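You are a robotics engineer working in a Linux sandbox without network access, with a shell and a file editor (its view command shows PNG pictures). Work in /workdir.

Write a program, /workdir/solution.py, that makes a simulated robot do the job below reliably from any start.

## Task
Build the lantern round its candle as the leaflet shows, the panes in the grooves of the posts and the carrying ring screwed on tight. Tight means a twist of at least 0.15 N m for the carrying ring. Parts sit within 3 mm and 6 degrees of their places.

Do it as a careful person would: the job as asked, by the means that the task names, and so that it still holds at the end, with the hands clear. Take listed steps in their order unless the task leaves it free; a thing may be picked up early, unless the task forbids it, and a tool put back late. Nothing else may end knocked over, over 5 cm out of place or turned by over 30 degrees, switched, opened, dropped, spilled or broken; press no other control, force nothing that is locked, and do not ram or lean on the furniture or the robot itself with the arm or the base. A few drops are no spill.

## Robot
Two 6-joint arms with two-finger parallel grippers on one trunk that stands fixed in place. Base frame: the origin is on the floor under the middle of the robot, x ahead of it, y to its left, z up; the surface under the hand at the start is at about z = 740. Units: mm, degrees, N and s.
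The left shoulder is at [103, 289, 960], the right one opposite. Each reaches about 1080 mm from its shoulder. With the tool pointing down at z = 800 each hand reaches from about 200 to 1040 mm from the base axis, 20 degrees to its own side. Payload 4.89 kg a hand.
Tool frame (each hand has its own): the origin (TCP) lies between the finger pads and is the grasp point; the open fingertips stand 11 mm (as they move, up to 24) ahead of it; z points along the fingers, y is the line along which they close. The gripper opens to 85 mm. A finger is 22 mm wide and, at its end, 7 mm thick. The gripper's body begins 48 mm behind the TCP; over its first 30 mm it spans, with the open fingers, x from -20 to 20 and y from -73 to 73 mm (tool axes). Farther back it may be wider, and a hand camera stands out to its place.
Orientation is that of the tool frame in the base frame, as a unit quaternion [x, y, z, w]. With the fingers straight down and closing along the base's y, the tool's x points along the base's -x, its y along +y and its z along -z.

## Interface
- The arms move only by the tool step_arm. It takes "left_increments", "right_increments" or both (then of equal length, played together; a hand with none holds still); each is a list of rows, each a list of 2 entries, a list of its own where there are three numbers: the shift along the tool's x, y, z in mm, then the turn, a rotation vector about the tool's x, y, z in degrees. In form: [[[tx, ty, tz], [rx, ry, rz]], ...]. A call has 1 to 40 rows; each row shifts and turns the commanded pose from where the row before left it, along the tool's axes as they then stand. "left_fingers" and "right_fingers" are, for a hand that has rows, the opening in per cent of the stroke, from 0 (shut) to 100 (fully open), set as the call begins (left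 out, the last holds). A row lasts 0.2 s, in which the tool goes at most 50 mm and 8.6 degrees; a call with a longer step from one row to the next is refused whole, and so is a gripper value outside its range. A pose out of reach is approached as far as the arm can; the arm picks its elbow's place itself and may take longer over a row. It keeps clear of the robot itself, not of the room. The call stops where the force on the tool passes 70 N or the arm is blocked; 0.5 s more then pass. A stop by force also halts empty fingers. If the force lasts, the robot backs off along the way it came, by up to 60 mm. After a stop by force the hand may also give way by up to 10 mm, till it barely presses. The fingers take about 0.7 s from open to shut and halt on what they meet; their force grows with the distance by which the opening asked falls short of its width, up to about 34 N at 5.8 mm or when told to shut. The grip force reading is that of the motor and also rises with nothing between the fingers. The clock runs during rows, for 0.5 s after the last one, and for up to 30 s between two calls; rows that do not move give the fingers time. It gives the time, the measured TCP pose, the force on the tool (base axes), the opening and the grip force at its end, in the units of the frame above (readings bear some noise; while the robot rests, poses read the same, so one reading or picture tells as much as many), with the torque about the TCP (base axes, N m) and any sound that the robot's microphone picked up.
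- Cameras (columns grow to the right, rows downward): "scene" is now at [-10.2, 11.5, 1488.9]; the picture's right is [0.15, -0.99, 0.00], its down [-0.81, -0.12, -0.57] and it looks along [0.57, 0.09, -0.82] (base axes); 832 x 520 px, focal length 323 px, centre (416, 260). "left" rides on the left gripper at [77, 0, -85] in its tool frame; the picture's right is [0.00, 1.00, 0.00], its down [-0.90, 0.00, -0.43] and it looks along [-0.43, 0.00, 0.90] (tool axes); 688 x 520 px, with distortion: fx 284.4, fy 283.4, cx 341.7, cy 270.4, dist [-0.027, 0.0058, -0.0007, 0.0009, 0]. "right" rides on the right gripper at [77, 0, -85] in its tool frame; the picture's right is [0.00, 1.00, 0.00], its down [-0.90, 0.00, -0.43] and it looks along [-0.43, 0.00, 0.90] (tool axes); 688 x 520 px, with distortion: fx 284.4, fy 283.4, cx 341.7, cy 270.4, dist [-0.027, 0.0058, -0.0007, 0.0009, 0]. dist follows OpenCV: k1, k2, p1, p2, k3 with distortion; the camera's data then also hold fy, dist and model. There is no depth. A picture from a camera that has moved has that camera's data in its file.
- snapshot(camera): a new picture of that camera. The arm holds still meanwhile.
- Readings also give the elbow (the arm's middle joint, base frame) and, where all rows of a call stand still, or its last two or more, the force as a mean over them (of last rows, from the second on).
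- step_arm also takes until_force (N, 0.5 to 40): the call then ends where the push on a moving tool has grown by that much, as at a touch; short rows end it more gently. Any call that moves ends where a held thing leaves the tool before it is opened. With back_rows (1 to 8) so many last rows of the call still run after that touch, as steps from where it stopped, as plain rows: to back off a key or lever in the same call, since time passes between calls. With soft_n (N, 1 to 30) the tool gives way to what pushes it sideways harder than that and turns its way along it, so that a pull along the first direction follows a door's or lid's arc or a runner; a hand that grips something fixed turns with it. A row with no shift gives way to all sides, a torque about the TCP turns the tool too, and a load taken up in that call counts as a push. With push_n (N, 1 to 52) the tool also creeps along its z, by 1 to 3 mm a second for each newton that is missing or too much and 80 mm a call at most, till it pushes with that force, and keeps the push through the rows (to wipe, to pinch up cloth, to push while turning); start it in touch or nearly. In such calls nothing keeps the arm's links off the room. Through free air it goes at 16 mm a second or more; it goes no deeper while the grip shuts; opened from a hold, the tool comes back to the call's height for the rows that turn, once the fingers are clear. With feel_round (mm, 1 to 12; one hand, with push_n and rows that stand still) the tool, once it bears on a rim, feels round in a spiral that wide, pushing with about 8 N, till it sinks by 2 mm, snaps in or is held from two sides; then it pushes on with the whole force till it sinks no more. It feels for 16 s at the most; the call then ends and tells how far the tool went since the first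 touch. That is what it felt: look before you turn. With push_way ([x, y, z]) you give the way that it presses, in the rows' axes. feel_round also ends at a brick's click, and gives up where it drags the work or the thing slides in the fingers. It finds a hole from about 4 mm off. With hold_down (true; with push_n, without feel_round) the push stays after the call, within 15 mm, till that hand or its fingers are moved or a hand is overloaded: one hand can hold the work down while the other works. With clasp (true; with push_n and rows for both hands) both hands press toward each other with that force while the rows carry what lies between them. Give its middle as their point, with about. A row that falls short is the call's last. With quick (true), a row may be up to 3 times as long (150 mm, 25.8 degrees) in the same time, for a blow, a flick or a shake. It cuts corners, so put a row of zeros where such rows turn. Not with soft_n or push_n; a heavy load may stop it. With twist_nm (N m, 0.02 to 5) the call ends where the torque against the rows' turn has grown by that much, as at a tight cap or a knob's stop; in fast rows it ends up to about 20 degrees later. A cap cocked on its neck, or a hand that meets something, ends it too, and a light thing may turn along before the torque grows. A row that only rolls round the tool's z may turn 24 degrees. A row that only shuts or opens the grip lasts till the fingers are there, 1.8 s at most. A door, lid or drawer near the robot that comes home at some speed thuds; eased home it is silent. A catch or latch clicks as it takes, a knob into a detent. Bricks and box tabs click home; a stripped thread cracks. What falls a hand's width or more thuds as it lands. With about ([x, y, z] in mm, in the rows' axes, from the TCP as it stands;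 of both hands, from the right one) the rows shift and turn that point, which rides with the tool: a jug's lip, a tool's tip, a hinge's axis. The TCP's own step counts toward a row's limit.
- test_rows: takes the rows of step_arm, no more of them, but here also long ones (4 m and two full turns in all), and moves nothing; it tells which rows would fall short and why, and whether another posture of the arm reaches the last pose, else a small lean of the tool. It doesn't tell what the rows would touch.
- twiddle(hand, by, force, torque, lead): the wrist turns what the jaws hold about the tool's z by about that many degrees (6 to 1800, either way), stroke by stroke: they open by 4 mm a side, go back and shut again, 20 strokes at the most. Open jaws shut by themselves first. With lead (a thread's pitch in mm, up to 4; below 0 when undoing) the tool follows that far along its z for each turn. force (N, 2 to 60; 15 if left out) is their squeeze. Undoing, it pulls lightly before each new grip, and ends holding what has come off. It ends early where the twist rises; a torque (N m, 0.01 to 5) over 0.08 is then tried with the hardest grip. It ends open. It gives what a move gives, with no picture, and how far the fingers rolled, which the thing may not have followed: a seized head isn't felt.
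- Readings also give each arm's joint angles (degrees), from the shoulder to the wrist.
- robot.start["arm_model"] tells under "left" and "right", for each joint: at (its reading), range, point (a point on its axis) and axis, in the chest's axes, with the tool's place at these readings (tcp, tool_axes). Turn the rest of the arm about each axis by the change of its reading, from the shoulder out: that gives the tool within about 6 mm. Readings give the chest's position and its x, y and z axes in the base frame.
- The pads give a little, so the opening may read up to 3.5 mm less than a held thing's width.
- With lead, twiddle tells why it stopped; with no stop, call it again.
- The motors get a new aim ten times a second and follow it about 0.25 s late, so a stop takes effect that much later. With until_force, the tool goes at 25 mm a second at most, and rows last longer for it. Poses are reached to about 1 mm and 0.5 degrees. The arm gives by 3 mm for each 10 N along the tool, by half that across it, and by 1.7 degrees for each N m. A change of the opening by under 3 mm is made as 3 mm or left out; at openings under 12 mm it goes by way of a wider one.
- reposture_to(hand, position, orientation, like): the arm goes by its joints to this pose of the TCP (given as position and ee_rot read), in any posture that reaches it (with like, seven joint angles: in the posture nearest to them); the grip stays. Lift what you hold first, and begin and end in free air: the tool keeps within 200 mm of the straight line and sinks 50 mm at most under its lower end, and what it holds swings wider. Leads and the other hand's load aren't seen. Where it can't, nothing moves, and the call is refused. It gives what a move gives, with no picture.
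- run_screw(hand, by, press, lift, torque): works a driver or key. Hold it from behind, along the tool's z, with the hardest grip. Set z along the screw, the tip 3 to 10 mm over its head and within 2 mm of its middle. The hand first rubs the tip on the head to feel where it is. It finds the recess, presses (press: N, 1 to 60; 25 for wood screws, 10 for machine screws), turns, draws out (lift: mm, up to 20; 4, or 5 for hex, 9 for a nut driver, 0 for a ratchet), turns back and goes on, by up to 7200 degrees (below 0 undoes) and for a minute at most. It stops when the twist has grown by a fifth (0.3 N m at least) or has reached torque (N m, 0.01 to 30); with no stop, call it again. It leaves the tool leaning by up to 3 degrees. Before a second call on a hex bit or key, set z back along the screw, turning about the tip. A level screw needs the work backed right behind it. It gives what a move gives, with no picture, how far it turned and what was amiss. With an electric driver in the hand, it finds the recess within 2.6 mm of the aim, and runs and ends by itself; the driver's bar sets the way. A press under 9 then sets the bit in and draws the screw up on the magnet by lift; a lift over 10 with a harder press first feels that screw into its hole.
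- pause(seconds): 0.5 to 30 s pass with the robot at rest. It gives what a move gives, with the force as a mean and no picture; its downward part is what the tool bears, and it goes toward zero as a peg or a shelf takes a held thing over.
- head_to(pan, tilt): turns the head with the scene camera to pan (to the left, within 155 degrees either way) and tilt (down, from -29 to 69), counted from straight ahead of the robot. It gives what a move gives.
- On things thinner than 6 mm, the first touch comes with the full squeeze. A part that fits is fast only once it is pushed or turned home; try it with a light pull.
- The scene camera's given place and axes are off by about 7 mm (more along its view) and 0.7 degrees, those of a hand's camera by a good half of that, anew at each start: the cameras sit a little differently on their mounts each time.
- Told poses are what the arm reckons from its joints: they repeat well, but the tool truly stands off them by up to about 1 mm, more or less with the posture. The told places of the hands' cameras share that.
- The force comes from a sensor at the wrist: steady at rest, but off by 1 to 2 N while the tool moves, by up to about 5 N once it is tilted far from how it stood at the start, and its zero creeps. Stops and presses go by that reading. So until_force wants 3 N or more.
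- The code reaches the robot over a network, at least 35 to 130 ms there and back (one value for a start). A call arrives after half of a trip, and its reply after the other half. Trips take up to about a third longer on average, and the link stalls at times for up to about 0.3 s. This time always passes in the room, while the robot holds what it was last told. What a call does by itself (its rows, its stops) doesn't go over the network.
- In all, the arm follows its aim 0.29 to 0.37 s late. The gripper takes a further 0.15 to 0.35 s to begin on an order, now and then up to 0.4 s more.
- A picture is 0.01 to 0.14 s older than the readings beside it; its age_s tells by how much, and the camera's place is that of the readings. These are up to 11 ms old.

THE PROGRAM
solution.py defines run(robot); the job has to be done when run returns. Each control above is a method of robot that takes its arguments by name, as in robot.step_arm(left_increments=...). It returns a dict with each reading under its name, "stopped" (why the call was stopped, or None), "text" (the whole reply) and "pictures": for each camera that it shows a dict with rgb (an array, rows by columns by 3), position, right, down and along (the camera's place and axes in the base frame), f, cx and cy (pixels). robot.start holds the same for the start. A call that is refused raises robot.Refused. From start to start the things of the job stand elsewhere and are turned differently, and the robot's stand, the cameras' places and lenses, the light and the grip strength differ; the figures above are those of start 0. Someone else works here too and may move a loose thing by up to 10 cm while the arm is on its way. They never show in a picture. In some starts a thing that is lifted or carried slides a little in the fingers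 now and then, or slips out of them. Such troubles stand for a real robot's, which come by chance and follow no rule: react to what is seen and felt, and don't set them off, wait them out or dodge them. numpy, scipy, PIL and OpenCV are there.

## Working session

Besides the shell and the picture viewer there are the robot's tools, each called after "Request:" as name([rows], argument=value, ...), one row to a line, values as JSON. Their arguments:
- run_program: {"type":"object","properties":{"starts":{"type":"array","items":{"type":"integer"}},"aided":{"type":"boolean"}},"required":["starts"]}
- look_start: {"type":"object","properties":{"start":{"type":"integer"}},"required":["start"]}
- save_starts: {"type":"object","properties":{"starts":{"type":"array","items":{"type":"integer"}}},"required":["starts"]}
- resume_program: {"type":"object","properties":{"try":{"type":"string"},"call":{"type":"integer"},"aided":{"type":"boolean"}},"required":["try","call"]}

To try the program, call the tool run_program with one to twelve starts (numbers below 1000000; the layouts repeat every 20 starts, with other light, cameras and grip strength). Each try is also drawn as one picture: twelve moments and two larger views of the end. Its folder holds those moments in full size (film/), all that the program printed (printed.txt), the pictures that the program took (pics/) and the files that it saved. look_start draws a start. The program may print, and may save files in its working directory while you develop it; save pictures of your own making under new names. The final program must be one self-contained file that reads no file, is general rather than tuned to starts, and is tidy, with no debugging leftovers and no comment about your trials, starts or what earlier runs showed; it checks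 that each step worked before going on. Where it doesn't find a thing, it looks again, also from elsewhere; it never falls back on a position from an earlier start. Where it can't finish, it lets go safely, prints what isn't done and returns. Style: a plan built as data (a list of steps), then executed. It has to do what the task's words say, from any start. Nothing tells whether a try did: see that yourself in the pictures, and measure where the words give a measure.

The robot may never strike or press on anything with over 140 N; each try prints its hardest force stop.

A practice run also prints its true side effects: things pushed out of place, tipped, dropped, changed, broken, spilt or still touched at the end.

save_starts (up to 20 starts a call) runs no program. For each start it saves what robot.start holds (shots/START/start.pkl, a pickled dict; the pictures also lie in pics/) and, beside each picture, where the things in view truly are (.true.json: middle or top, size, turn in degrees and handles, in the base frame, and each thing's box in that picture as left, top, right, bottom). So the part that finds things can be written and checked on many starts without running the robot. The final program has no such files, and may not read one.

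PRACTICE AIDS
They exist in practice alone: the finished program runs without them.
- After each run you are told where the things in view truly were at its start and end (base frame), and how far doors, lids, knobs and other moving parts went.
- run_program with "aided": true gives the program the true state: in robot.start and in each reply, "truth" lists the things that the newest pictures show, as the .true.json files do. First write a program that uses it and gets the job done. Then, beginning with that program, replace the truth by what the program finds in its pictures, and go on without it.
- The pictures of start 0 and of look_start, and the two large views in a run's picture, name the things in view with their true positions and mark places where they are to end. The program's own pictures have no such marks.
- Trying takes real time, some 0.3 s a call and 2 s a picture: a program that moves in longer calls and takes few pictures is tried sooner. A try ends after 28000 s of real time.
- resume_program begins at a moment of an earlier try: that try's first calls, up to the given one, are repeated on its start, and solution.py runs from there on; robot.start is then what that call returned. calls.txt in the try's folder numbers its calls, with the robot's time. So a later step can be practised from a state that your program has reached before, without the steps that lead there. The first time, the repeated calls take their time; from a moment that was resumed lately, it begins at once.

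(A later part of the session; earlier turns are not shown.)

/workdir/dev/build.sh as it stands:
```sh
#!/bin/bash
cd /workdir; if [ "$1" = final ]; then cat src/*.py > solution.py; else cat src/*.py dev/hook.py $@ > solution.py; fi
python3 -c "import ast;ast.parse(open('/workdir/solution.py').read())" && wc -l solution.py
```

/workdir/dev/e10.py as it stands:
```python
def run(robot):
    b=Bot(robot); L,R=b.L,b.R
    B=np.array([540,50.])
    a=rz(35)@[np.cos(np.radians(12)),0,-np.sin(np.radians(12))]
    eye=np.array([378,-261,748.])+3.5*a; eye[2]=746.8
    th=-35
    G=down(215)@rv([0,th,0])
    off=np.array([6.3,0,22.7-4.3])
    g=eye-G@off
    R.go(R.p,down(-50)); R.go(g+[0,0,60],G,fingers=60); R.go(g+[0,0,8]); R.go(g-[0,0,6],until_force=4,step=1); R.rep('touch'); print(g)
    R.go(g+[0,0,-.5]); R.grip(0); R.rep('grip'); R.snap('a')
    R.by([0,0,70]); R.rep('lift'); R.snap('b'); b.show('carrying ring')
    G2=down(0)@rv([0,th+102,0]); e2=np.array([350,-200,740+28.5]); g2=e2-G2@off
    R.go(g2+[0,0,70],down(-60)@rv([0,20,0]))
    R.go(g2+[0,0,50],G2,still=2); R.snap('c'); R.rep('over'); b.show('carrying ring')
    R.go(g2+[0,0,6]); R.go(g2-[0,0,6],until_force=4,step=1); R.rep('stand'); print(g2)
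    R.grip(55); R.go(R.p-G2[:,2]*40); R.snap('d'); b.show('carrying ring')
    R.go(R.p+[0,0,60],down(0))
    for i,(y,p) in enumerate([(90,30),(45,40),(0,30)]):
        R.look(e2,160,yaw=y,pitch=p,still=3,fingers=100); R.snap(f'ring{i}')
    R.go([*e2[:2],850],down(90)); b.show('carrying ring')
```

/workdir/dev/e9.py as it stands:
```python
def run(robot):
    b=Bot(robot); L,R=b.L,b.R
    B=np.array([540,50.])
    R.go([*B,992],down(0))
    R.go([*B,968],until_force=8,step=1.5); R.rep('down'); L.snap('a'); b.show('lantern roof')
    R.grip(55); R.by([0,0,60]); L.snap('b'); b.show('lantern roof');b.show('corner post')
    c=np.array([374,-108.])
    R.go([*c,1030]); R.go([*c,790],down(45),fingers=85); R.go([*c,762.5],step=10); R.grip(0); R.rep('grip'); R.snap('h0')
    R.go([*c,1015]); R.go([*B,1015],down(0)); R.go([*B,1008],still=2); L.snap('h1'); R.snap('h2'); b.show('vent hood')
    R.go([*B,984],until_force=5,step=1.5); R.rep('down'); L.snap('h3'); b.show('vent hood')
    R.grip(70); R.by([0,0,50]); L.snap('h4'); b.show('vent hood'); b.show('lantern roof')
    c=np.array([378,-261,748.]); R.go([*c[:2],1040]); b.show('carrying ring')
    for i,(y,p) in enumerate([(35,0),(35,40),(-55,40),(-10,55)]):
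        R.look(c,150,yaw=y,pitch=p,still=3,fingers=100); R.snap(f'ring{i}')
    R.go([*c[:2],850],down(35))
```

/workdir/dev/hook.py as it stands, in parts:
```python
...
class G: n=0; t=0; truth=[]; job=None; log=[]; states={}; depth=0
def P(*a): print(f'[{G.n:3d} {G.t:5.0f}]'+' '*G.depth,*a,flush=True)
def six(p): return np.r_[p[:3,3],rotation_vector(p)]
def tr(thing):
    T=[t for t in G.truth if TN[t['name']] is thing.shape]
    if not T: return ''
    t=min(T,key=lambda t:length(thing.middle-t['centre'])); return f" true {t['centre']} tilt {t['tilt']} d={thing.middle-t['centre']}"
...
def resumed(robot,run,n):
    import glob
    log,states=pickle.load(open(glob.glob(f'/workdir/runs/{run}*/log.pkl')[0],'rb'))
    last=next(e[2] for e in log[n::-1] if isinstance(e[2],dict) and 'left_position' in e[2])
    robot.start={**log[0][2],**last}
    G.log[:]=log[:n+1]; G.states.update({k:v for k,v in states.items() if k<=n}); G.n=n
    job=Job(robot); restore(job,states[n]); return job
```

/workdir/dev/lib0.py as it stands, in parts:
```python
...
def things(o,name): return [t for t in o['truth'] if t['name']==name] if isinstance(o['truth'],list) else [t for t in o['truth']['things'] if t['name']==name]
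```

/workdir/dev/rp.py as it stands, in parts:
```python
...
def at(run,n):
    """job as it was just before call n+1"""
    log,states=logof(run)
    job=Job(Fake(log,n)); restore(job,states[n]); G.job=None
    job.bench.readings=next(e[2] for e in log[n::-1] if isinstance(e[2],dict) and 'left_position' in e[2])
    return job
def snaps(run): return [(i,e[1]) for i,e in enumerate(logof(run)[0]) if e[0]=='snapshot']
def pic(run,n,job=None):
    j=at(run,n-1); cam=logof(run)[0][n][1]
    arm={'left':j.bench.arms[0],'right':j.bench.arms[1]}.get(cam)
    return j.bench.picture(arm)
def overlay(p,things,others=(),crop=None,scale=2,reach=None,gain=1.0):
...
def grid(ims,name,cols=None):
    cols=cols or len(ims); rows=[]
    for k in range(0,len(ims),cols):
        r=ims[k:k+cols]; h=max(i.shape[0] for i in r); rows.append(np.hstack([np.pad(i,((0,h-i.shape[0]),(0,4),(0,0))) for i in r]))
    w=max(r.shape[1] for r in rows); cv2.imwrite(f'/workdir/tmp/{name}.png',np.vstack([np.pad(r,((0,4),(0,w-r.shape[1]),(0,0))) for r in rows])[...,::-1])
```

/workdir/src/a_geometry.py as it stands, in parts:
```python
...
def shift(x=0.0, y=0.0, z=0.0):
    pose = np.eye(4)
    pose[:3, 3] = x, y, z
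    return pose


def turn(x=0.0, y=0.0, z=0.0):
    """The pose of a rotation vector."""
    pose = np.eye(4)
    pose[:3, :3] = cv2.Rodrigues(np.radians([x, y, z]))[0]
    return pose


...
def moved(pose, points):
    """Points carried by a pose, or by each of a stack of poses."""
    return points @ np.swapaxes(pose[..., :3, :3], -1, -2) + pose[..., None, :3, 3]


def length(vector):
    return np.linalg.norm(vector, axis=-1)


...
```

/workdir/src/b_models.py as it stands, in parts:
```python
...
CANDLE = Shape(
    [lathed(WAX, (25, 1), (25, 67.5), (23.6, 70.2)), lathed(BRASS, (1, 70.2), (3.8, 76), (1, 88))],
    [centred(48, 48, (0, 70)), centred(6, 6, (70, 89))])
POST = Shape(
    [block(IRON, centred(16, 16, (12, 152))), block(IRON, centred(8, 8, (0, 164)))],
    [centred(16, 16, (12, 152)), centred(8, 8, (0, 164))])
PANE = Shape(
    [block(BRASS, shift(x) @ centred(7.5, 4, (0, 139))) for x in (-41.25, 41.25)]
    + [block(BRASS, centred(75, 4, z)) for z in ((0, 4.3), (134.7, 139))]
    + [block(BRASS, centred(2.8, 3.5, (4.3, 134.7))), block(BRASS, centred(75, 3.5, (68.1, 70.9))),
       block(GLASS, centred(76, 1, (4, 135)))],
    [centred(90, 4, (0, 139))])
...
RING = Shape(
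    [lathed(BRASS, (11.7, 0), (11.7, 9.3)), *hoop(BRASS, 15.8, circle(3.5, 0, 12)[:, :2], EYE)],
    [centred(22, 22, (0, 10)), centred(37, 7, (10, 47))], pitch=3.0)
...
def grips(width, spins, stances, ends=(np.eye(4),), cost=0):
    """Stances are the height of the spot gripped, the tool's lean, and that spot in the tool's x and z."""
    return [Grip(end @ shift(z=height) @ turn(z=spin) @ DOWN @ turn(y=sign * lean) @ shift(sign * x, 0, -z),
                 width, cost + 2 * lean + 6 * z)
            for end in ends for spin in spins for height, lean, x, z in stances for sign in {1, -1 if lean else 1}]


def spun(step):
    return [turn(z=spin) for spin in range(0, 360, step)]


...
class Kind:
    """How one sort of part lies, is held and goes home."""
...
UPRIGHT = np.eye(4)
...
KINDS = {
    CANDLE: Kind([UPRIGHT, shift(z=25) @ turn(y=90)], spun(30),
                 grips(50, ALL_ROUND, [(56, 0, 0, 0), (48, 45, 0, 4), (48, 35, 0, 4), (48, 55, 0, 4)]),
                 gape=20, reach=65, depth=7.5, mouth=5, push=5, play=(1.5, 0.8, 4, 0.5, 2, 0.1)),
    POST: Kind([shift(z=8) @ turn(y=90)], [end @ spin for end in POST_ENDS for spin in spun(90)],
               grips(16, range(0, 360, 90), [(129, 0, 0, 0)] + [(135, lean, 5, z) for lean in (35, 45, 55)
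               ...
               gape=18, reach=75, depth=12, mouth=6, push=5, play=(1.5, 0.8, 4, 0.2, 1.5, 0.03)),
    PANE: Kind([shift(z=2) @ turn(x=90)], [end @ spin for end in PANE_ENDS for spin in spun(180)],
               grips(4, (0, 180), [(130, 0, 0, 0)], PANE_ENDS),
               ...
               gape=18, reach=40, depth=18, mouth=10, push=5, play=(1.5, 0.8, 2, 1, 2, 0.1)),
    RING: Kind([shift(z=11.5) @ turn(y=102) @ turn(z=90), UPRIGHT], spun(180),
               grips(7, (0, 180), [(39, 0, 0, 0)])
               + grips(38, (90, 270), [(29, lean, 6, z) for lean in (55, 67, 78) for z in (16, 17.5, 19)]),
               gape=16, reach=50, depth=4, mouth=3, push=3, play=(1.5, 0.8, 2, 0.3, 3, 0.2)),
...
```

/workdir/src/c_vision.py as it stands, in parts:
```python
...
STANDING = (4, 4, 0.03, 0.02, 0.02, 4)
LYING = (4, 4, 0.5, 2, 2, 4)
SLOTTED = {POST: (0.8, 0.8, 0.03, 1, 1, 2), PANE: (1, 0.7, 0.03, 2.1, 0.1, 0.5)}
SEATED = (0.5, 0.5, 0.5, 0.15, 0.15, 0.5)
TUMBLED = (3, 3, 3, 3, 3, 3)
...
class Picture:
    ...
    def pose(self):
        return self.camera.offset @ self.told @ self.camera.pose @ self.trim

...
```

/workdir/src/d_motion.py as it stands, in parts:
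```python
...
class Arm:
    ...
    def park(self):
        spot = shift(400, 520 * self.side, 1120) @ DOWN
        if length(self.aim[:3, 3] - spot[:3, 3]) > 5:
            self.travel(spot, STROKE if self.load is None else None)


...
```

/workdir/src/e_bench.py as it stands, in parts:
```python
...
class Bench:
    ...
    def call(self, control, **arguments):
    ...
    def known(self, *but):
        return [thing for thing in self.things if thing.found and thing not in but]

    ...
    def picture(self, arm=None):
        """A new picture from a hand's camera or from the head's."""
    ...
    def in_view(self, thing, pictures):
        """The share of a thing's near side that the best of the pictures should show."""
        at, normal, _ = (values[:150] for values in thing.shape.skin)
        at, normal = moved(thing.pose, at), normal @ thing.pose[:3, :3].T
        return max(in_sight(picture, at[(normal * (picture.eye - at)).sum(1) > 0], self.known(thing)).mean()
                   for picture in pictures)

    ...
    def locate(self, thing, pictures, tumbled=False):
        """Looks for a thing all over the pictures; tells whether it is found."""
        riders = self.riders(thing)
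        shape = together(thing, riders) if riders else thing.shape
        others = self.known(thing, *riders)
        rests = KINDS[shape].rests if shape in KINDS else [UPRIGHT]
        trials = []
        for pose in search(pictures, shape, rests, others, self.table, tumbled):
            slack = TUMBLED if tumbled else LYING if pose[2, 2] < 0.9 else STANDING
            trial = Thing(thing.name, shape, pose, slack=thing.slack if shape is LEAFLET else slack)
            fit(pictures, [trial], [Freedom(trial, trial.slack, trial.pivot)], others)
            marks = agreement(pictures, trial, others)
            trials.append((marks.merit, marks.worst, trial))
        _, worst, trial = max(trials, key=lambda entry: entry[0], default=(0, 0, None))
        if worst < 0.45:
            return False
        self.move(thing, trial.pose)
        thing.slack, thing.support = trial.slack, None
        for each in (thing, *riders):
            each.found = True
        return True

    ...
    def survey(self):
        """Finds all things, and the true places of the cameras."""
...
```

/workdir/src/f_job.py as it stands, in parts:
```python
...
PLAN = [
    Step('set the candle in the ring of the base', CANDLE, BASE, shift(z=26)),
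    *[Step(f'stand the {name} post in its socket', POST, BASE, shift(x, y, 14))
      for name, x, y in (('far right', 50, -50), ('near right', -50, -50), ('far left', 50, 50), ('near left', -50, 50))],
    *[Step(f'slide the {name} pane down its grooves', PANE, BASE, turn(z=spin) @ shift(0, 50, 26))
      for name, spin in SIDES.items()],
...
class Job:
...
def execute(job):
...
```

```bash
cd /workdir; cat dev/e11.py dev/e12.py | head -40; grep -n "ring" dev/e10.py dev/e9.py dev/e8.py | head -20
```

```text
def run(robot):
    b=Bot(robot); L,R=b.L,b.R
    B=np.array([540.2,50.])
    c=np.array([350.6,-200.])
    R.go([*c,800],down(89),fingers=30); R.go([*c,779],step=10); R.grip(0); R.rep('grip'); R.snap('a')
    R.go([*c,1040]); R.go([*B,1040],down(150)); R.go([*B,1027],still=2); R.snap('b'); L.snap('bl'); b.show('carrying ring')
    R.go([*B,1015],until_force=3,step=1); R.rep('touch'); L.snap('c'); b.show('carrying ring')
    for i in range(3):
        o=R.play([[[0,0,0.03],[0,0,12]]]*22,twist_nm=0.1,push_n=3); R.sync(); R.rep('turn'); L.snap(); b.show('carrying ring'); b.show('lantern roof')
        break
    o=R.play([[[0,0,-0.5],[0,0,0]]]*4); R.rep('pull'); R.sync(); L.snap('d'); b.show('carrying ring'); b.show('lantern roof')
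def run(robot):
    b=Bot(robot); L,R=b.L,b.R
    for i in range(9):
        R.grip(48); R.go(R=R.R@rv([0,0,-90]),turn=22); R.go(R=R.R@rv([0,0,-90]),turn=22); R.grip(0); R.rep('grip')
        a0=R.get('joint angles')[6]
        o=R.go(R.p+[0,0,-.5],R.R@rv([0,0,179.9]),turn=9,twist_nm=0.08); R.rep('turn'); print(R.get('joint angles')[6]-a0)
        if o['stopped']: break
    L.snap(); b.show('carrying ring'); b.show('lantern roof'); b.show('vent hood')
    for i in range(8):
        o=R.go(R.p,R.R@rv([0,0,3]),turn=1.5,still=2); R.rep('more'); print(R.get('joint angles')[6]-a0)
        if abs(R.get('moment')[2])>0.3: break
    L.snap('a'); b.show('carrying ring'); b.show('lantern roof'); b.show('lantern base'); b.show('corner post')
    R.grip(48); R.by([0,0,80]); L.snap('b')
dev/e10.py:12:    R.by([0,0,70]); R.rep('lift'); R.snap('b'); b.show('carrying ring')
dev/e10.py:15:    R.go(g2+[0,0,50],G2,still=2); R.snap('c'); R.rep('over'); b.show('carrying ring')
dev/e10.py:17:    R.grip(55); R.go(R.p-G2[:,2]*40); R.snap('d'); b.show('carrying ring')
dev/e10.py:20:        R.look(e2,160,yaw=y,pitch=p,still=3,fingers=100); R.snap(f'ring{i}')
dev/e10.py:21:    R.go([*e2[:2],850],down(90)); b.show('carrying ring')
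dev/e9.py:12:    c=np.array([378,-261,748.]); R.go([*c[:2],1040]); b.show('carrying ring')
dev/e9.py:14:        R.look(c,150,yaw=y,pitch=p,still=3,fingers=100); R.snap(f'ring{i}')
```

```bash
cd /workdir; cat dev/e10.py; grep -l "lift" runs/01[0-5]*/printed.txt | head; cat > dev/r1.py <<'EOF'
exec(open('/workdir/dev/rp.py').read())
# ring pictures of the part sets: fit pose freely
j=at('022',268); b=j.bench; ring=b.things[7]
ims=[]
for n,c in snaps('022'):
    if c=='scene' or n<20: continue
    p=pic('022',n); 
    if b.in_view(ring,[p])>.7 and length(p.eye-ring.middle)<330:
        print(n,c,length(p.eye-ring.middle).round()); ims.append(overlay(p,[ring],b.known(),scale=4))
grid(ims[:8],'a',4)
EOF
python3 dev/r1.py; ls runs/016_start2/*.pkl; sed -n 1,40p dev/t6.py
```

```text
def run(robot):
    b=Bot(robot); L,R=b.L,b.R
    B=np.array([540,50.])
    a=rz(35)@[np.cos(np.radians(12)),0,-np.sin(np.radians(12))]
    eye=np.array([378,-261,748.])+3.5*a; eye[2]=746.8
    th=-35
    G=down(215)@rv([0,th,0])
    off=np.array([6.3,0,22.7-4.3])
    g=eye-G@off
    R.go(R.p,down(-50)); R.go(g+[0,0,60],G,fingers=60); R.go(g+[0,0,8]); R.go(g-[0,0,6],until_force=4,step=1); R.rep('touch'); print(g)
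    R.go(g+[0,0,-.5]); R.grip(0); R.rep('grip'); R.snap('a')
    R.by([0,0,70]); R.rep('lift'); R.snap('b'); b.show('carrying ring')
    G2=down(0)@rv([0,th+102,0]); e2=np.array([350,-200,740+28.5]); g2=e2-G2@off
    R.go(g2+[0,0,70],down(-60)@rv([0,20,0]))
    R.go(g2+[0,0,50],G2,still=2); R.snap('c'); R.rep('over'); b.show('carrying ring')
    R.go(g2+[0,0,6]); R.go(g2-[0,0,6],until_force=4,step=1); R.rep('stand'); print(g2)
    R.grip(55); R.go(R.p-G2[:,2]*40); R.snap('d'); b.show('carrying ring')
    R.go(R.p+[0,0,60],down(0))
    for i,(y,p) in enumerate([(90,30),(45,40),(0,30)]):
        R.look(e2,160,yaw=y,pitch=p,still=3,fingers=100); R.snap(f'ring{i}')
    R.go([*e2[:2],850],down(90)); b.show('carrying ring')
runs/010_start1/printed.txt
runs/012_start1/printed.txt
runs/013_start1/printed.txt
29 right 264.0
31 right 257.0
47 left 239.0
57 left 275.0
70 left 264.0
79 left 316.0
92 left 254.0
100 left 309.0
132 left 329.0
165 left 299.0
252 right 330.0
254 right 194.0
runs/016_start2/l_base0.pkl
runs/016_start2/l_base1.pkl
runs/016_start2/l_base2.pkl
runs/016_start2/l_base3.pkl
runs/016_start2/l_base4.pkl
runs/016_start2/l_base5.pkl
runs/016_start2/l_base6.pkl
runs/016_start2/l_paneholder0.pkl
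runs/016_start2/l_paneholder1.pkl
runs/016_start2/l_paneholder2.pkl
runs/016_start2/l_paneholder3.pkl
runs/016_start2/l_postholder0.pkl
runs/016_start2/l_postholder2.pkl
runs/016_start2/l_postholder3.pkl
runs/016_start2/r_base0.pkl
runs/016_start2/r_base1.pkl
runs/016_start2/r_base2.pkl
runs/016_start2/r_base3.pkl
runs/016_start2/r_base4.pkl
runs/016_start2/r_base5.pkl
runs/016_start2/r_base6.pkl
runs/016_start2/r_candle0.pkl
runs/016_start2/r_candle1.pkl
runs/016_start2/r_candle2.pkl
runs/016_start2/r_candle3.pkl
runs/016_start2/r_hood0.pkl
runs/016_start2/r_hood1.pkl
runs/016_start2/r_hood3.pkl
runs/016_start2/r_leaflet0.pkl
runs/016_start2/r_leaflet1.pkl
runs/016_start2/r_ring0.pkl
runs/016_start2/r_ring1.pkl
runs/016_start2/r_ring3.pkl
runs/016_start2/r_roof0.pkl
runs/016_start2/r_roof1.pkl
runs/016_start2/r_roof3.pkl
runs/016_start2/scene.pkl
exec(open('/workdir/dev/t5.py').read().split("if __name__")[0])
from scipy.spatial import cKDTree
def mk_base(p): return Shape([block(IRON, centred(132,132,(p[0],26))),*hoop(BRASS,p[1],itertools.product((0,p[2]-p[1]),(26,p[3])))],[centred(1,1,(0,1))],[rectangle(p[4],p[4],26)+(x,y,0) for x,y in CORNERS])
def mk_roof(p): return Shape([block(IRON, centred(132,132,(0,p[0]))),Solid(IRON,np.vstack([rectangle(p[1],p[1],p[0]),rectangle(p[1],p[1],p[0]+2),rectangle(p[2],p[2],p[3])])),lathed(IRON,(17,p[3]),(17,p[4])),lathed(BRASS,(3,p[4]),(3,p[5]))],[centred(1,1,(0,1))])
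def mk_hood(p): return Shape([lathed(BRASS,(p[0],0),(p[0],p[1]),(p[3],p[2]))],[centred(1,1,(0,1))],[circle(p[3],p[2],12)])
def mk_ring(p): return Shape([lathed(BRASS,(p[0],0),(p[0],p[1])),*hoop(BRASS,p[2],circle(p[3],0,12)[:,:2],shift(z=p[4])@turn(x=90))],[centred(1,1,(0,1))],pitch=3)
def mk_candle(p): return Shape([lathed(PALE,(p[0],0),(p[0],p[1]),(p[2],p[3])),lathed(BRASS,(1,p[3]),(p[4],p[5]),(.7,88))],[centred(1,1,(0,1))])
def mk_pane(p): return Shape([block(BRASS, shift(x*(p[0]-p[1])/2) @ centred(p[1], 4, (0, p[5]))) for x in (-1,1)]+[block(BRASS, centred(p[0]-2*p[1], 4, z)) for z in ((0, p[2]), (p[5]-p[2], p[5]))]+[block(BRASS, centred(p[3], p[4], (p[2], p[5]-p[2]))), block(BRASS, centred(p[0]-2*p[1], p[4], (p[5]/2-p[3]/2,p[5]/2+p[3]/2)))],[centred(1,1,(0,1))])
class Dims(Freedom):
    def __init__(s,ts,mk,p):
        s.ts,s.mk,s.p0=ts,mk,np.array(p,float); s.spread=np.full(6,3.); s.item=None; s.apply(np.zeros(6))
    def apply(s,d):
        n=len(s.p0); s.p=s.p0+d[:n]; sh=s.mk(s.p)
        for t in s.ts: t.shape=sh
        s.D=np.zeros((6,len(sh.edge[0]),3)); s.tree=cKDTree(sh.edge[0])
        for k in range(n):
            a=s.mk(s.p+.01*np.eye(n)[k]).edge[0]; dist,i=cKDTree(a).query(sh.edge[0]); s.D[k]=(a[i]-sh.edge[0])/.01*(dist<.05)[:,None]
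    def slopes(s,P,t,pts,across):
        if t not in s.ts: return np.zeros((len(pts),6))
        i=s.tree.query(moved(inverse(t.pose),pts))[1]
        return ((s.D[:,i]@t.pose[:3,:3].T)*across).sum(-1).T
for run in ('016_start2','016_start3'):
    cams,pics,things=calibrated(run); base=[t for t in things if t.name=='base'][0]
    for h in ('left','right'):
        V=[p for n,p in pics.items() if n.startswith(h[0]+'_base')]; D=Dims([base],mk_base,[1.5,25.8,30.6,34,9.5])
        fit(V,[base],[D,Freedom(base,(5,5,5,.3,.3,3),base.pose),Freedom(cams[h],(6,1))]+[Freedom(p,(.4,.05)) for p in V],things,2); print(run,h,D.p,six(base.pose),six(cams[h].pose))
    for n,mk,p in (('roof',mk_roof,[14,118,38,39,57,77]),('hood',mk_hood,[26,8,11,3.5]),('ring',mk_ring,[11.5,10,15.5,3.5,29]),('candle',mk_candle,[25,70,23.5,73,3.5,80]),('pane',mk_pane,[90,7,7,3,2.5,139])):
        ts=[t for t in things if t.name==n]; V=[q for k,q in pics.items() if k.startswith('r_'+n if n!='pane' else 'l_pane')]
        for t in ts: t.shape=mk(np.array(p,float))
        sp=(3,3,1.5,.3,.3,3) if n not in('ring','pane') else (3,3,1,3,3,3)
        for reach in (4,3): fit(V,ts,[Freedom(t,sp,shift(*t.pose[:3,3])) for t in ts]+[Freedom(q,(.5,.05)) for q in V],things,reach)
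        for reach in (2.5,1.5):
            D=Dims(ts,mk,p); fit(V,ts,[D]+[Freedom(t,sp,shift(*t.pose[:3,3])) for t in ts]+[Freedom(q,(.5,.05)) for q in V],things,reach); p=D.p
        print('  ',n,D.p,ts[0].pose[:3,3],angle(ts[0].pose[:3,2],UP).round(1),[round(float(np.abs(resid(P,ts[0],things)[2]).mean()),2) for P in V])
```

```bash
cd /workdir; python3 - <<'EOF'
p='src/b_models.py'; s=open(p).read()
s=s.replace("@ shift(sign * x, 0, -z),","@ shift(-sign * x, 0, -z),")
s=s.replace('''def spun(step):''','''def resting(shape, *turns):
    """The shape's poses on a level top when it is turned in these ways."""
    return [shift(z=-moved(pose, shape.points)[:, 2].min()) @ pose for pose in turns]


def spun(step):''')
s=s.replace("Kind([UPRIGHT, shift(z=25) @ turn(y=90)]","Kind([UPRIGHT, *resting(CANDLE, turn(y=90))]")
s=s.replace("Kind([shift(z=8) @ turn(y=90)]","Kind(resting(POST, turn(y=90))")
s=s.replace("Kind([shift(z=2) @ turn(x=90)]","Kind(resting(PANE, turn(x=90))")
s=s.replace("Kind([shift(z=11.5) @ turn(y=102) @ turn(z=90), UPRIGHT]","Kind(resting(RING, turn(y=102.6) @ turn(z=90), UPRIGHT)")
s=s.replace("[(29, lean, 6, z) for lean in (55, 67, 78) for z in (16, 17.5, 19)]","[(29, lean, 6.3, z) for lean in (57, 67, 78) for z in (17.5, 18.5, 19.5)]")
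open(p,'w').write(s)
p='src/c_vision.py'; s=open(p).read()
s=s.replace("LYING = (4, 4, 0.5, 2, 2, 4)\n","")
open(p,'w').write(s)
p='src/e_bench.py'; s=open(p).read()
s=s.replace("slack = TUMBLED if tumbled else LYING if pose[2, 2] < 0.9 else STANDING","slack = TUMBLED if tumbled else STANDING")
open(p,'w').write(s)
EOF
cat > tmp/res.py <<'EOF'
def dev_run(robot):
    job=resumed(robot,'022',268); b=job.bench; ring=b.things[7]; job.placed[PLAN[10]]=b.things[6]
    b.call('snapshot',camera='left'); b.arms[0].park(); b.arms[1].park()
    ring.found=False; b.locate(ring,[b.picture()])
    execute(job)
EOF
dev/build.sh tmp/res.py
```

```text
1648 solution.py
```

Request:
resume_program(try="022_start2", call=268, aided=true)

```text
start 2: the program ran to its end; ended at 784 s after 84 calls; force stops 0; side effects: none; picture: runs/023_start2/film.png
truly, at the start (base frame, mm): battery candle middle [363.0, 15.0, 784.0], turned -121.0 degrees; corner post middle [339.0, 296.0, 838.0], turned -65.0 degrees; corner post middle [360.0, 252.0, 838.0], turned -65.0 degrees; corner post middle [380.0, 209.0, 838.0], turned -65.0 degrees; corner post middle [400.0, 165.0, 838.0], turned -65.0 degrees; framed pane middle [581.0, 297.0, 818.0], turned -17.0 degrees; framed pane middle [570.0, 261.0, 818.0], turned -17.0 degrees; framed pane middle [556.0, 213.0, 818.0], turned -17.0 degrees; framed pane middle [544.0, 177.0, 818.0], turned -17.0 degrees; lantern roof middle [417.0, -413.0, 778.0], turned 92.0 degrees; vent hood middle [515.0, -228.0, 745.0], turned 6.0 degrees; carrying ring middle [390.0, -132.0, 748.0], turned -81.0 degrees; pane holder middle [563.0, 237.0, 752.0], turned -107.0 degrees; leaflet middle [754.0, -221.0, 873.0], turned -109.0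 degrees; post holder middle [370.0, 230.0, 754.0], turned -65.0 degrees; lantern base middle [490.0, 0.0, 757.0], turned -90.0 degrees
truly, at the end (base frame, mm): battery candle middle [491.0, 0.0, 811.0], turned -110.0 degrees; corner post middle [440.0, 50.0, 836.0], turned -91.0 degrees; corner post middle [540.0, 49.0, 836.0], turned -1.0 degrees; corner post middle [440.0, -50.0, 836.0], turned -1.0 degrees; corner post middle [540.0, -51.0, 836.0], turned -1.0 degrees; framed pane middle [491.0, 50.0, 836.0], turned -1.0 degrees; framed pane middle [440.0, 1.0, 836.0], turned -91.0 degrees; framed pane middle [540.0, 0.0, 836.0], turned -91.0 degrees; framed pane middle [490.0, -50.0, 836.0], turned -1.0 degrees; lantern roof middle [490.0, 0.0, 945.0], turned 89.0 degrees; vent hood middle [489.0, 0.0, 970.0], turned -11.0 degrees; carrying ring middle [490.0, 0.0, 1001.0], turned -43.0 degrees
[272   595] locate carrying ring True 1p  [ 390.9 -131.2  749.4] z.z=-0.22 true [390.0, -132.0, 748.0] tilt 102 d=[0.9 0.8 1.4]
[272   595] == screw the carrying ring on tight
[272   595] take right carrying ring cost 251 tool tilt 36
[274   601] sight 0.98/0.63/0.46 [ 391.5 -131.1  749.4] tilt 102.6 true [390.0, -132.0, 748.0] tilt 102 d=[1.5 0.9 1.4]
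[276   604] sight 0.98/0.70/0.54 [ 390.8 -131.   749.4] tilt 102.6 true [390.0, -132.0, 748.0] tilt 102 d=[0.8 1.  1.4]
[280   615] held 37.2 F 21.8 [ 0.2 -0.   0.3 -0.   0.1 -0. ]
[284   623] feel touch z 770.8 left 10.4 F [ 1.3 -1.8  0.2]
[287   626] sight 0.97/0.77/0.66 [ 340.8 -105.5  765.3] tilt 0.0 true [341.0, -106.0, 765.0] tilt 0 d=[-0.2  0.5  0.3]
[289   635] take right carrying ring cost 0 tool tilt 0
[291   639] sight 0.99/0.81/0.56 [ 340.6 -105.4  765.3] tilt 0.0 true [341.0, -106.0, 765.0] tilt 0 d=[-0.4  0.6  0.3]
[293   641] sight 0.99/0.83/0.59 [ 340.6 -105.4  765.3] tilt 0.0 true [341.0, -106.0, 765.0] tilt 0 d=[-0.4  0.6  0.3]
[298   652] held 6.8 F 22.0 [-0.3  0.   1.1  0.   0.1  0. ]
[301   658] in hand seen [ 0.3 -0.8  0.5 -0.   0.6 -0.1] used [ 0.1 -0.1  0.5] ag 0.93/0.90/0.69 true [490.0, 1.0, 1024.0] tilt 0 d=[ 0.5  0.4 -0.8]
[304   664] feel free z 1023.4 left 1.2 F [-0.5 -1.4 -0.3]
[305   665] feel touch z 1020.9 left 4.6 F [-0.1 -1.2 -1. ]
[308   675] twist -0.01 roll -30 z 1021.0 o 48.8
[312   685] twist 0.01 roll -30 z 1021.0 o 48.5
[316   698] twist 0.01 roll -30 z 1021.0 o 48.5
[320   711] twist 0.02 roll -30 z 1021.1 o 48.0
[324   723] twist 0.01 roll -30 z 1020.9 o 48.8
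[328   735] twist -0.01 roll -30 z 1021.1 o 48.8
[332   746] twist 0.01 roll -30 z 1021.0 o 48.0
[334   750] STOP stopped in row 10 (right hand): the torque grew by the amount asked; the commanded pose is now the measured on
[336   754] twist -0.00 roll -130 z 1020.8 o 48.5
[338   757] twist -0.04 roll -127 z 1020.9 o 6.5
[339   759] twist -0.09 roll -124 z 1020.9 o 6.8
[340   760] twist -0.08 roll -121 z 1020.9 o 6.8
[341   762] twist -0.08 roll -119 z 1020.9 o 6.8
[342   764] twist -0.11 roll -115 z 1020.9 o 6.8
[343   765] twist -0.07 roll -112 z 1020.9 o 6.8
[344   767] twist -0.23 roll -109 z 1020.9 o 6.8
[345   768] twist -0.25 roll -106 z 1020.9 o 6.8
[346   770] twist -0.33 roll -104 z 1020.9 o 6.8
[350   773] check True 0.88/0.64/0.30 free 0.89/0.64/0.36 true [490.0, 0.0, 1001.0] tilt 0 d=[ 0.6  0.4 -0.2]
[352   784] end; real 389 cpu 10
```

```bash
cd /workdir; python3 - <<'EOF'
p='dev/hook.py'; s=open(p).read()
s=s.replace("""def P(*a): print(f'[{G.n:3d} {G.t:5.0f}]'+' '*G.depth,*a,flush=True)""","""def P(*a):
    line=f'[{G.n:3d} {G.t:5.0f}] '+' '.join(map(str,a))
    if os.environ.get('REPLAY') or str(a[0])[:2] in ('!!','en','BA','RE','##') or getattr(G,'loud',0): print(line[:170],flush=True)
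    if not os.environ.get('REPLAY'): open('dev.txt','a').write(line+'\\n')""")
open(p,'w').write(s)
EOF
cat > tmp/res.py <<'EOF'
def dev_run(robot):
    job=Job(robot); job.bench.survey(); execute(job)
    if len(job.placed)<len(PLAN):
        b=job.bench
        for arm in b.arms:
            try: arm.line(shift(z=max(10,1050-arm.aim[2,3]))@arm.aim)
            except Trouble: pass
            b.picture(arm); arm.park()
        b.picture()
EOF
dev/build.sh tmp/res.py
```

```text
1655 solution.py
```

Request:
run_program(starts=[3,4,5,6,7,8,9,10], aided=true)

```text
start 3: the program ran to its end; ended at 126 s after 44 calls; force stops 0; side effects: none; picture: runs/024_start3/film.png
truly, at the start (base frame, mm): battery candle middle [703.0, -157.0, 784.0], turned -94.0 degrees; corner post middle [457.0, 228.0, 838.0], turned -77.0 degrees; corner post middle [468.0, 182.0, 838.0], turned -77.0 degrees; corner post middle [479.0, 135.0, 838.0], turned -77.0 degrees; corner post middle [490.0, 88.0, 838.0], turned -77.0 degrees; framed pane middle [628.0, 234.0, 818.0], turned -8.0 degrees; framed pane middle [623.0, 196.0, 818.0], turned -8.0 degrees; framed pane middle [616.0, 147.0, 818.0], turned -8.0 degrees; framed pane middle [611.0, 109.0, 818.0], turned -8.0 degrees; lantern roof middle [564.0, -493.0, 778.0], turned 30.0 degrees; vent hood middle [421.0, -127.0, 745.0], turned 133.0 degrees; carrying ring middle [456.0, -302.0, 748.0], turned 54.0 degrees; pane holder middle [620.0, 172.0, 752.0], turned -98.0 degrees; post holder middle [473.0, 158.0, 754.0], turned -77.0 degrees; lantern base middle [590.0, -100.0, 757.0], turned -90.0 degrees; leaflet middle [897.0, -408.0, 873.0], turned -99.0 degrees
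truly, at the end (base frame, mm): battery candle middle [703.0, -157.0, 784.0], turned -94.0 degrees; corner post middle [457.0, 228.0, 838.0], turned -77.0 degrees; corner post middle [468.0, 182.0, 838.0], turned -77.0 degrees; corner post middle [479.0, 135.0, 838.0], turned -77.0 degrees; corner post middle [490.0, 88.0, 838.0], turned -77.0 degrees; framed pane middle [628.0, 234.0, 818.0], turned -8.0 degrees; framed pane middle [623.0, 196.0, 818.0], turned -8.0 degrees; framed pane middle [616.0, 147.0, 818.0], turned -8.0 degrees; framed pane middle [611.0, 109.0, 818.0], turned -8.0 degrees; lantern roof middle [564.0, -493.0, 778.0], turned 30.0 degrees; vent hood middle [421.0, -127.0, 745.0], turned 133.0 degrees; carrying ring middle [456.0, -302.0, 748.0], turned 54.0 degrees
[ 37   110] !! sight: Moved the candle is not where it was seen
Not done: set the candle in the ring of the base: the candle is not where it was seen
[ 41   121] !! line: Trouble the right arm fell short of its aim
[ 44   126] end; real 207 cpu 42

start 4: the program ran to its end; ended at 122 s after 44 calls; force stops 0; side effects: none; picture: runs/024_start4/film.png
truly, at the start (base frame, mm): battery candle middle [432.0, -359.0, 784.0], turned -48.0 degrees; corner post middle [403.0, 303.0, 838.0], turned -76.0 degrees; corner post middle [415.0, 256.0, 838.0], turned -76.0 degrees; corner post middle [427.0, 210.0, 838.0], turned -76.0 degrees; corner post middle [439.0, 163.0, 838.0], turned -76.0 degrees; framed pane middle [605.0, 395.0, 818.0], turned -14.0 degrees; framed pane middle [595.0, 358.0, 818.0], turned -14.0 degrees; framed pane middle [583.0, 309.0, 818.0], turned -14.0 degrees; framed pane middle [574.0, 272.0, 818.0], turned -14.0 degrees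; lantern roof middle [609.0, -184.0, 778.0], turned 170.0 degrees; vent hood middle [443.0, -232.0, 745.0], turned 56.0 degrees; carrying ring middle [368.0, -39.0, 748.0], turned 39.0 degrees; pane holder middle [589.0, 333.0, 752.0], turned -104.0 degrees; post holder middle [421.0, 233.0, 754.0], turned -76.0 degrees; leaflet middle [833.0, -190.0, 873.0], turned -94.0 degrees; lantern base middle [540.0, 50.0, 757.0], turned -90.0 degrees
truly, at the end (base frame, mm): battery candle middle [432.0, -359.0, 784.0], turned -48.0 degrees; corner post middle [403.0, 303.0, 838.0], turned -76.0 degrees; corner post middle [415.0, 256.0, 838.0], turned -76.0 degrees; corner post middle [427.0, 210.0, 838.0], turned -76.0 degrees; corner post middle [439.0, 163.0, 838.0], turned -76.0 degrees; framed pane middle [605.0, 395.0, 818.0], turned -14.0 degrees; framed pane middle [595.0, 358.0, 818.0], turned -14.0 degrees; framed pane middle [583.0, 309.0, 818.0], turned -14.0 degrees; framed pane middle [574.0, 272.0, 818.0], turned -14.0 degrees; lantern roof middle [609.0, -184.0, 778.0], turned 170.0 degrees; vent hood middle [443.0, -232.0, 745.0], turned 56.0 degrees; carrying ring middle [368.0, -39.0, 748.0], turned 39.0 degrees
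[ 37   108] !! sight: Moved the candle is not where it was seen
Not done: set the candle in the ring of the base: the candle is not where it was seen
[ 44   122] end; real 189 cpu 37

start 5: the program ran to its end; ended at 835 s after 355 calls; force stops 0; side effects: none; picture: runs/024_start5/film.png
truly, at the start (base frame, mm): battery candle middle [418.0, -136.0, 784.0], turned -18.0 degrees; corner post middle [310.0, 227.0, 838.0], turned -92.0 degrees; corner post middle [309.0, 179.0, 838.0], turned -92.0 degrees; corner post middle [308.0, 131.0, 838.0], turned -92.0 degrees; corner post middle [306.0, 83.0, 838.0], turned -92.0 degrees; framed pane middle [603.0, 290.0, 818.0], turned 14.0 degrees; framed pane middle [612.0, 253.0, 818.0], turned 14.0 degrees; framed pane middle [624.0, 205.0, 818.0], turned 14.0 degrees; framed pane middle [633.0, 168.0, 818.0], turned 14.0 degrees; lantern roof middle [474.0, -289.0, 778.0], turned -80.0 degrees; vent hood middle [409.0, -438.0, 745.0], turned 110.0 degrees; carrying ring middle [326.0, -330.0, 748.0], turned 69.0 degrees; leaflet middle [735.0, -230.0, 873.0], turned -109.0 degrees; pane holder middle [618.0, 229.0, 752.0], turned -76.0 degrees; lantern base middle [490.0, 0.0, 757.0], turned -90.0 degrees; post holder middle [308.0, 155.0, 754.0], turned -92.0 degrees
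truly, at the end (base frame, mm): battery candle middle [490.0, -1.0, 811.0], turned -19.0 degrees; corner post middle [440.0, 50.0, 836.0], turned -91.0 degrees; corner post middle [540.0, 49.0, 836.0], turned -1.0 degrees; corner post middle [440.0, -50.0, 836.0], turned -1.0 degrees; corner post middle [540.0, -51.0, 836.0], turned -1.0 degrees; framed pane middle [490.0, 50.0, 836.0], turned -1.0 degrees; framed pane middle [440.0, 0.0, 836.0], turned -91.0 degrees; framed pane middle [540.0, -1.0, 836.0], turned -91.0 degrees; framed pane middle [489.0, -50.0, 836.0], turned -1.0 degrees; lantern roof middle [490.0, 0.0, 945.0], turned -91.0 degrees; vent hood middle [490.0, 1.0, 970.0], turned 132.0 degrees; carrying ring middle [490.0, 0.0, 1001.0], turned 138.0 degrees
[355   835] end; real 1224 cpu 139

start 6: the program ran to its end; ended at 157 s after 54 calls; force stops 0; side effects: lantern candle is still touched; picture: runs/024_start6/film.png
truly, at the start (base frame, mm): battery candle middle [391.0, -201.0, 784.0], turned -21.0 degrees; corner post middle [403.0, 219.0, 838.0], turned -91.0 degrees; corner post middle [402.0, 171.0, 838.0], turned -91.0 degrees; corner post middle [401.0, 123.0, 838.0], turned -91.0 degrees; corner post middle [400.0, 75.0, 838.0], turned -91.0 degrees; framed pane middle [593.0, 269.0, 818.0], turned 22.0 degrees; framed pane middle [608.0, 234.0, 818.0], turned 22.0 degrees; framed pane middle [627.0, 188.0, 818.0], turned 22.0 degrees; framed pane middle [642.0, 152.0, 818.0], turned 22.0 degrees; lantern roof middle [572.0, -286.0, 778.0], turned -172.0 degrees; vent hood middle [375.0, -428.0, 745.0], turned -127.0 degrees; carrying ring middle [416.0, -291.0, 748.0], turned 9.0 degrees; pane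 holder middle [618.0, 211.0, 752.0], turned -68.0 degrees; post holder middle [401.0, 147.0, 754.0], turned -91.0 degrees; leaflet middle [809.0, -263.0, 873.0], turned -101.0 degrees; lantern base middle [490.0, -50.0, 757.0], turned -90.0 degrees
truly, at the end (base frame, mm): battery candle middle [388.0, -520.0, 1094.0], turned -46.0 degrees; corner post middle [403.0, 219.0, 838.0], turned -91.0 degrees; corner post middle [402.0, 171.0, 838.0], turned -91.0 degrees; corner post middle [401.0, 123.0, 838.0], turned -91.0 degrees; corner post middle [400.0, 75.0, 838.0], turned -91.0 degrees; framed pane middle [593.0, 269.0, 818.0], turned 22.0 degrees; framed pane middle [608.0, 234.0, 818.0], turned 22.0 degrees; framed pane middle [627.0, 188.0, 818.0], turned 22.0 degrees; framed pane middle [642.0, 152.0, 818.0], turned 22.0 degrees; lantern roof middle [572.0, -286.0, 778.0], turned -172.0 degrees; vent hood middle [375.0, -428.0, 745.0], turned -127.0 degrees; carrying ring middle [416.0, -291.0, 748.0], turned 9.0 degrees
[ 46   134] !! measure_base: Moved the base is not where it was seen
Not done: set the candle in the ring of the base: the base is not where it was seen
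[ 54   157] end; real 246 cpu 52

start 7: the program ran to its end; ended at 66 s after 23 calls; force stops 0; side effects: none; picture: runs/024_start7/film.png
truly, at the start (base frame, mm): battery candle middle [522.0, -438.0, 784.0], turned 114.0 degrees; corner post middle [458.0, 314.0, 838.0], turned -100.0 degrees; corner post middle [449.0, 267.0, 838.0], turned -100.0 degrees; corner post middle [441.0, 220.0, 838.0], turned -100.0 degrees; corner post middle [432.0, 173.0, 838.0], turned -100.0 degrees; framed pane middle [707.0, 330.0, 818.0], turned -17.0 degrees; framed pane middle [696.0, 294.0, 818.0], turned -17.0 degrees; framed pane middle [681.0, 246.0, 818.0], turned -17.0 degrees; framed pane middle [670.0, 209.0, 818.0], turned -17.0 degrees; lantern roof middle [567.0, -234.0, 778.0], turned -160.0 degrees; vent hood middle [422.0, 58.0, 745.0], turned -59.0 degrees; carrying ring middle [424.0, -84.0, 748.0], turned -138.0 degrees; post holder middle [445.0, 244.0, 754.0], turned -100.0 degrees; pane holder middle [688.0, 270.0, 752.0], turned -107.0 degrees; lantern base middle [590.0, 0.0, 757.0], turned -90.0 degrees
truly, at the end (base frame, mm): battery candle middle [522.0, -438.0, 784.0], turned 114.0 degrees; corner post middle [458.0, 314.0, 838.0], turned -100.0 degrees; corner post middle [449.0, 267.0, 838.0], turned -100.0 degrees; corner post middle [441.0, 220.0, 838.0], turned -100.0 degrees; corner post middle [432.0, 173.0, 838.0], turned -100.0 degrees; framed pane middle [707.0, 330.0, 818.0], turned -17.0 degrees; framed pane middle [696.0, 294.0, 818.0], turned -17.0 degrees; framed pane middle [681.0, 246.0, 818.0], turned -17.0 degrees; framed pane middle [670.0, 209.0, 818.0], turned -17.0 degrees; lantern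 roof middle [567.0, -234.0, 778.0], turned -160.0 degrees; vent hood middle [422.0, 58.0, 745.0], turned -59.0 degrees; carrying ring middle [424.0, -84.0, 748.0], turned -138.0 degrees; lantern base middle [590.0, 0.0, 757.0], turned -90.0 degrees; pane holder middle [688.0, 270.0, 752.0], turned -107.0 degrees; post holder middle [445.0, 244.0, 754.0], turned -100.0 degrees; leaflet middle [872.0, -337.0, 873.0], turned -98.0 degrees
[ 23    66] !! calibrate: Trouble the base is not where it was seen
Traceback (most recent call last):
  File "solution.py", line 1635, in run
    try: (globals().get('dev_run') or _run)(Rec(robot))
         ~~~~~~~~~~~~~~~~~~~~~~~~~~~~~~~~~~^^^^^^^^^^^^
  File "solution.py", line 1648, in dev_run
    job=Job(robot); job.bench.survey(); execute(job)
                    ~~~~~~~~~~~~~~~~^^
  File "solution.py", line 1580, in g
    try: r=f(*a,**k)
           ~^^^^^^^^
  File "solution.py", line 1202, in survey
    places, overviews = zip(*[self.calibrate(arm) for arm in self.arms])
                              ~~~~~~~~~~~~~~^^^^^
  File "solution.py", line 1580, in g
    try: r=f(*a,**k)
           ~^^^^^^^^
  File "solution.py", line 1178, in calibrate
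    raise Trouble('the base is not where it was seen')
<run_path>.Trouble: the base is not where it was seen
[ 23    66] end; real 131 cpu 29

start 8: the program ran to its end; ended at 154 s after 53 calls; force stops 0; side effects: lantern candle is still touched; picture: runs/024_start8/film.png
truly, at the start (base frame, mm): battery candle middle [481.0, -201.0, 784.0], turned -94.0 degrees; corner post middle [533.0, 380.0, 838.0], turned -97.0 degrees; corner post middle [528.0, 332.0, 838.0], turned -97.0 degrees; corner post middle [522.0, 284.0, 838.0], turned -97.0 degrees; corner post middle [517.0, 237.0, 838.0], turned -97.0 degrees; framed pane middle [678.0, 296.0, 818.0], turned 38.0 degrees; framed pane middle [701.0, 266.0, 818.0], turned 38.0 degrees; framed pane middle [732.0, 226.0, 818.0], turned 38.0 degrees; framed pane middle [755.0, 196.0, 818.0], turned 38.0 degrees; lantern roof middle [672.0, -209.0, 778.0], turned 28.0 degrees; vent hood middle [485.0, 38.0, 745.0], turned -136.0 degrees; carrying ring middle [522.0, -53.0, 748.0], turned -167.0 degrees; pane holder middle [716.0, 246.0, 752.0], turned -52.0 degrees; post holder middle [525.0, 308.0, 754.0], turned -97.0 degrees; lantern base middle [640.0, 50.0, 757.0], turned -90.0 degrees
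truly, at the end (base frame, mm): battery candle middle [399.0, -519.0, 1107.0], turned -97.0 degrees; corner post middle [533.0, 380.0, 838.0], turned -97.0 degrees; corner post middle [528.0, 332.0, 838.0], turned -97.0 degrees; corner post middle [522.0, 284.0, 838.0], turned -97.0 degrees; corner post middle [517.0, 237.0, 838.0], turned -97.0 degrees; framed pane middle [678.0, 296.0, 818.0], turned 38.0 degrees; framed pane middle [701.0, 266.0, 818.0], turned 38.0 degrees; framed pane middle [732.0, 226.0, 818.0], turned 38.0 degrees; framed pane middle [755.0, 196.0, 818.0], turned 38.0 degrees; lantern roof middle [672.0, -209.0, 778.0], turned 28.0 degrees; vent hood middle [485.0, 38.0, 745.0], turned -136.0 degrees; carrying ring middle [522.0, -53.0, 748.0], turned -167.0 degrees; post holder middle [525.0, 308.0, 754.0], turned -97.0 degrees
[ 46   131] !! measure_base: Moved the base is not where it was seen
Not done: set the candle in the ring of the base: the base is not where it was seen
[ 53   153] end; real 232 cpu 49

start 9: the program ran to its end; ended at 128 s after 45 calls; force stops 0; side effects: none; picture: runs/024_start9/film.png
truly, at the start (base frame, mm): battery candle middle [342.0, -4.0, 784.0], turned 149.0 degrees; corner post middle [347.0, 331.0, 838.0], turned -101.0 degrees; corner post middle [338.0, 284.0, 838.0], turned -101.0 degrees; corner post middle [329.0, 237.0, 838.0], turned -101.0 degrees; corner post middle [319.0, 190.0, 838.0], turned -101.0 degrees; framed pane middle [482.0, 342.0, 818.0], turned 13.0 degrees; framed pane middle [490.0, 305.0, 818.0], turned 13.0 degrees; framed pane middle [501.0, 256.0, 818.0], turned 13.0 degrees; framed pane middle [510.0, 219.0, 818.0], turned 13.0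 degrees; lantern roof middle [501.0, -349.0, 778.0], turned 137.0 degrees; vent hood middle [601.0, -172.0, 745.0], turned -13.0 degrees; carrying ring middle [463.0, -203.0, 748.0], turned 28.0 degrees; leaflet middle [795.0, -207.0, 873.0], turned -102.0 degrees; pane holder middle [496.0, 280.0, 752.0], turned -77.0 degrees; lantern base middle [490.0, 0.0, 757.0], turned -90.0 degrees; post holder middle [333.0, 261.0, 754.0], turned -101.0 degrees
truly, at the end (base frame, mm): battery candle middle [308.0, -49.0, 784.0], turned 149.0 degrees; corner post middle [347.0, 331.0, 838.0], turned -101.0 degrees; corner post middle [338.0, 284.0, 838.0], turned -101.0 degrees; corner post middle [329.0, 237.0, 838.0], turned -101.0 degrees; corner post middle [319.0, 190.0, 838.0], turned -101.0 degrees; framed pane middle [482.0, 342.0, 818.0], turned 13.0 degrees; framed pane middle [490.0, 305.0, 818.0], turned 13.0 degrees; framed pane middle [501.0, 256.0, 818.0], turned 13.0 degrees; framed pane middle [510.0, 219.0, 818.0], turned 13.0 degrees; lantern roof middle [501.0, -349.0, 778.0], turned 137.0 degrees; vent hood middle [601.0, -172.0, 745.0], turned -13.0 degrees; carrying ring middle [463.0, -203.0, 748.0], turned 28.0 degrees; pane holder middle [496.0, 280.0, 752.0], turned -77.0 degrees
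[ 38   112] !! sight: Moved the candle is not where it was seen
Not done: set the candle in the ring of the base: the candle is not where it was seen
[ 45   128] end; real 203 cpu 45

start 10: the program ran to its end; ended at 66 s after 23 calls; force stops 0; side effects: none; picture: runs/024_start10/film.png
truly, at the start (base frame, mm): battery candle middle [338.0, -487.0, 784.0], turned -93.0 degrees; corner post middle [433.0, 304.0, 838.0], turned -110.0 degrees; corner post middle [417.0, 259.0, 838.0], turned -110.0 degrees; corner post middle [400.0, 214.0, 838.0], turned -110.0 degrees; corner post middle [384.0, 169.0, 838.0], turned -110.0 degrees; framed pane middle [668.0, 226.0, 818.0], turned -16.0 degrees; framed pane middle [657.0, 189.0, 818.0], turned -16.0 degrees; framed pane middle [643.0, 142.0, 818.0], turned -16.0 degrees; framed pane middle [632.0, 105.0, 818.0], turned -16.0 degrees; lantern roof middle [399.0, -244.0, 778.0], turned -86.0 degrees; vent hood middle [466.0, -464.0, 745.0], turned -23.0 degrees; carrying ring middle [327.0, 75.0, 748.0], turned 105.0 degrees; pane holder middle [650.0, 165.0, 752.0], turned -106.0 degrees; leaflet middle [793.0, -356.0, 873.0], turned -110.0 degrees; lantern base middle [490.0, -50.0, 757.0], turned -90.0 degrees; post holder middle [409.0, 236.0, 754.0], turned -110.0 degrees
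truly, at the end (base frame, mm): battery candle middle [338.0, -487.0, 784.0], turned -93.0 degrees; corner post middle [433.0, 304.0, 838.0], turned -110.0 degrees; corner post middle [417.0, 259.0, 838.0], turned -110.0 degrees; corner post middle [400.0, 214.0, 838.0], turned -110.0 degrees; corner post middle [384.0, 169.0, 838.0], turned -110.0 degrees; framed pane middle [668.0, 226.0, 818.0], turned -16.0 degrees; framed pane middle [657.0, 189.0, 818.0], turned -16.0 degrees; framed pane middle [643.0, 142.0, 818.0], turned -16.0 degrees; framed pane middle [632.0, 105.0, 818.0], turned -16.0 degrees; lantern roof middle [399.0, -244.0, 778.0], turned -86.0 degrees; vent hood middle [466.0, -464.0, 745.0], turned -23.0 degrees; carrying ring middle [327.0, 75.0, 748.0], turned 105.0 degrees; lantern base middle [490.0, -50.0, 757.0], turned -90.0 degrees; pane holder middle [650.0, 165.0, 752.0], turned -106.0 degrees; post holder middle [409.0, 236.0, 754.0], turned -110.0 degrees; leaflet middle [793.0, -356.0, 873.0], turned -110.0 degrees
[ 23    66] !! calibrate: Trouble the base is not where it was seen
Traceback (most recent call last):
  File "solution.py", line 1635, in run
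    try: (globals().get('dev_run') or _run)(Rec(robot))
         ~~~~~~~~~~~~~~~~~~~~~~~~~~~~~~~~~~^^^^^^^^^^^^
  File "solution.py", line 1648, in dev_run
    job=Job(robot); job.bench.survey(); execute(job)
                    ~~~~~~~~~~~~~~~~^^
  File "solution.py", line 1580, in g
    try: r=f(*a,**k)
           ~^^^^^^^^
  File "solution.py", line 1202, in survey
    places, overviews = zip(*[self.calibrate(arm) for arm in self.arms])
                              ~~~~~~~~~~~~~~^^^^^
  File "solution.py", line 1580, in g
    try: r=f(*a,**k)
           ~^^^^^^^^
  File "solution.py", line 1178, in calibrate
    raise Trouble('the base is not where it was seen')
<run_path>.Trouble: the base is not where it was seen
[ 23    66] end; real 123 cpu 28
```

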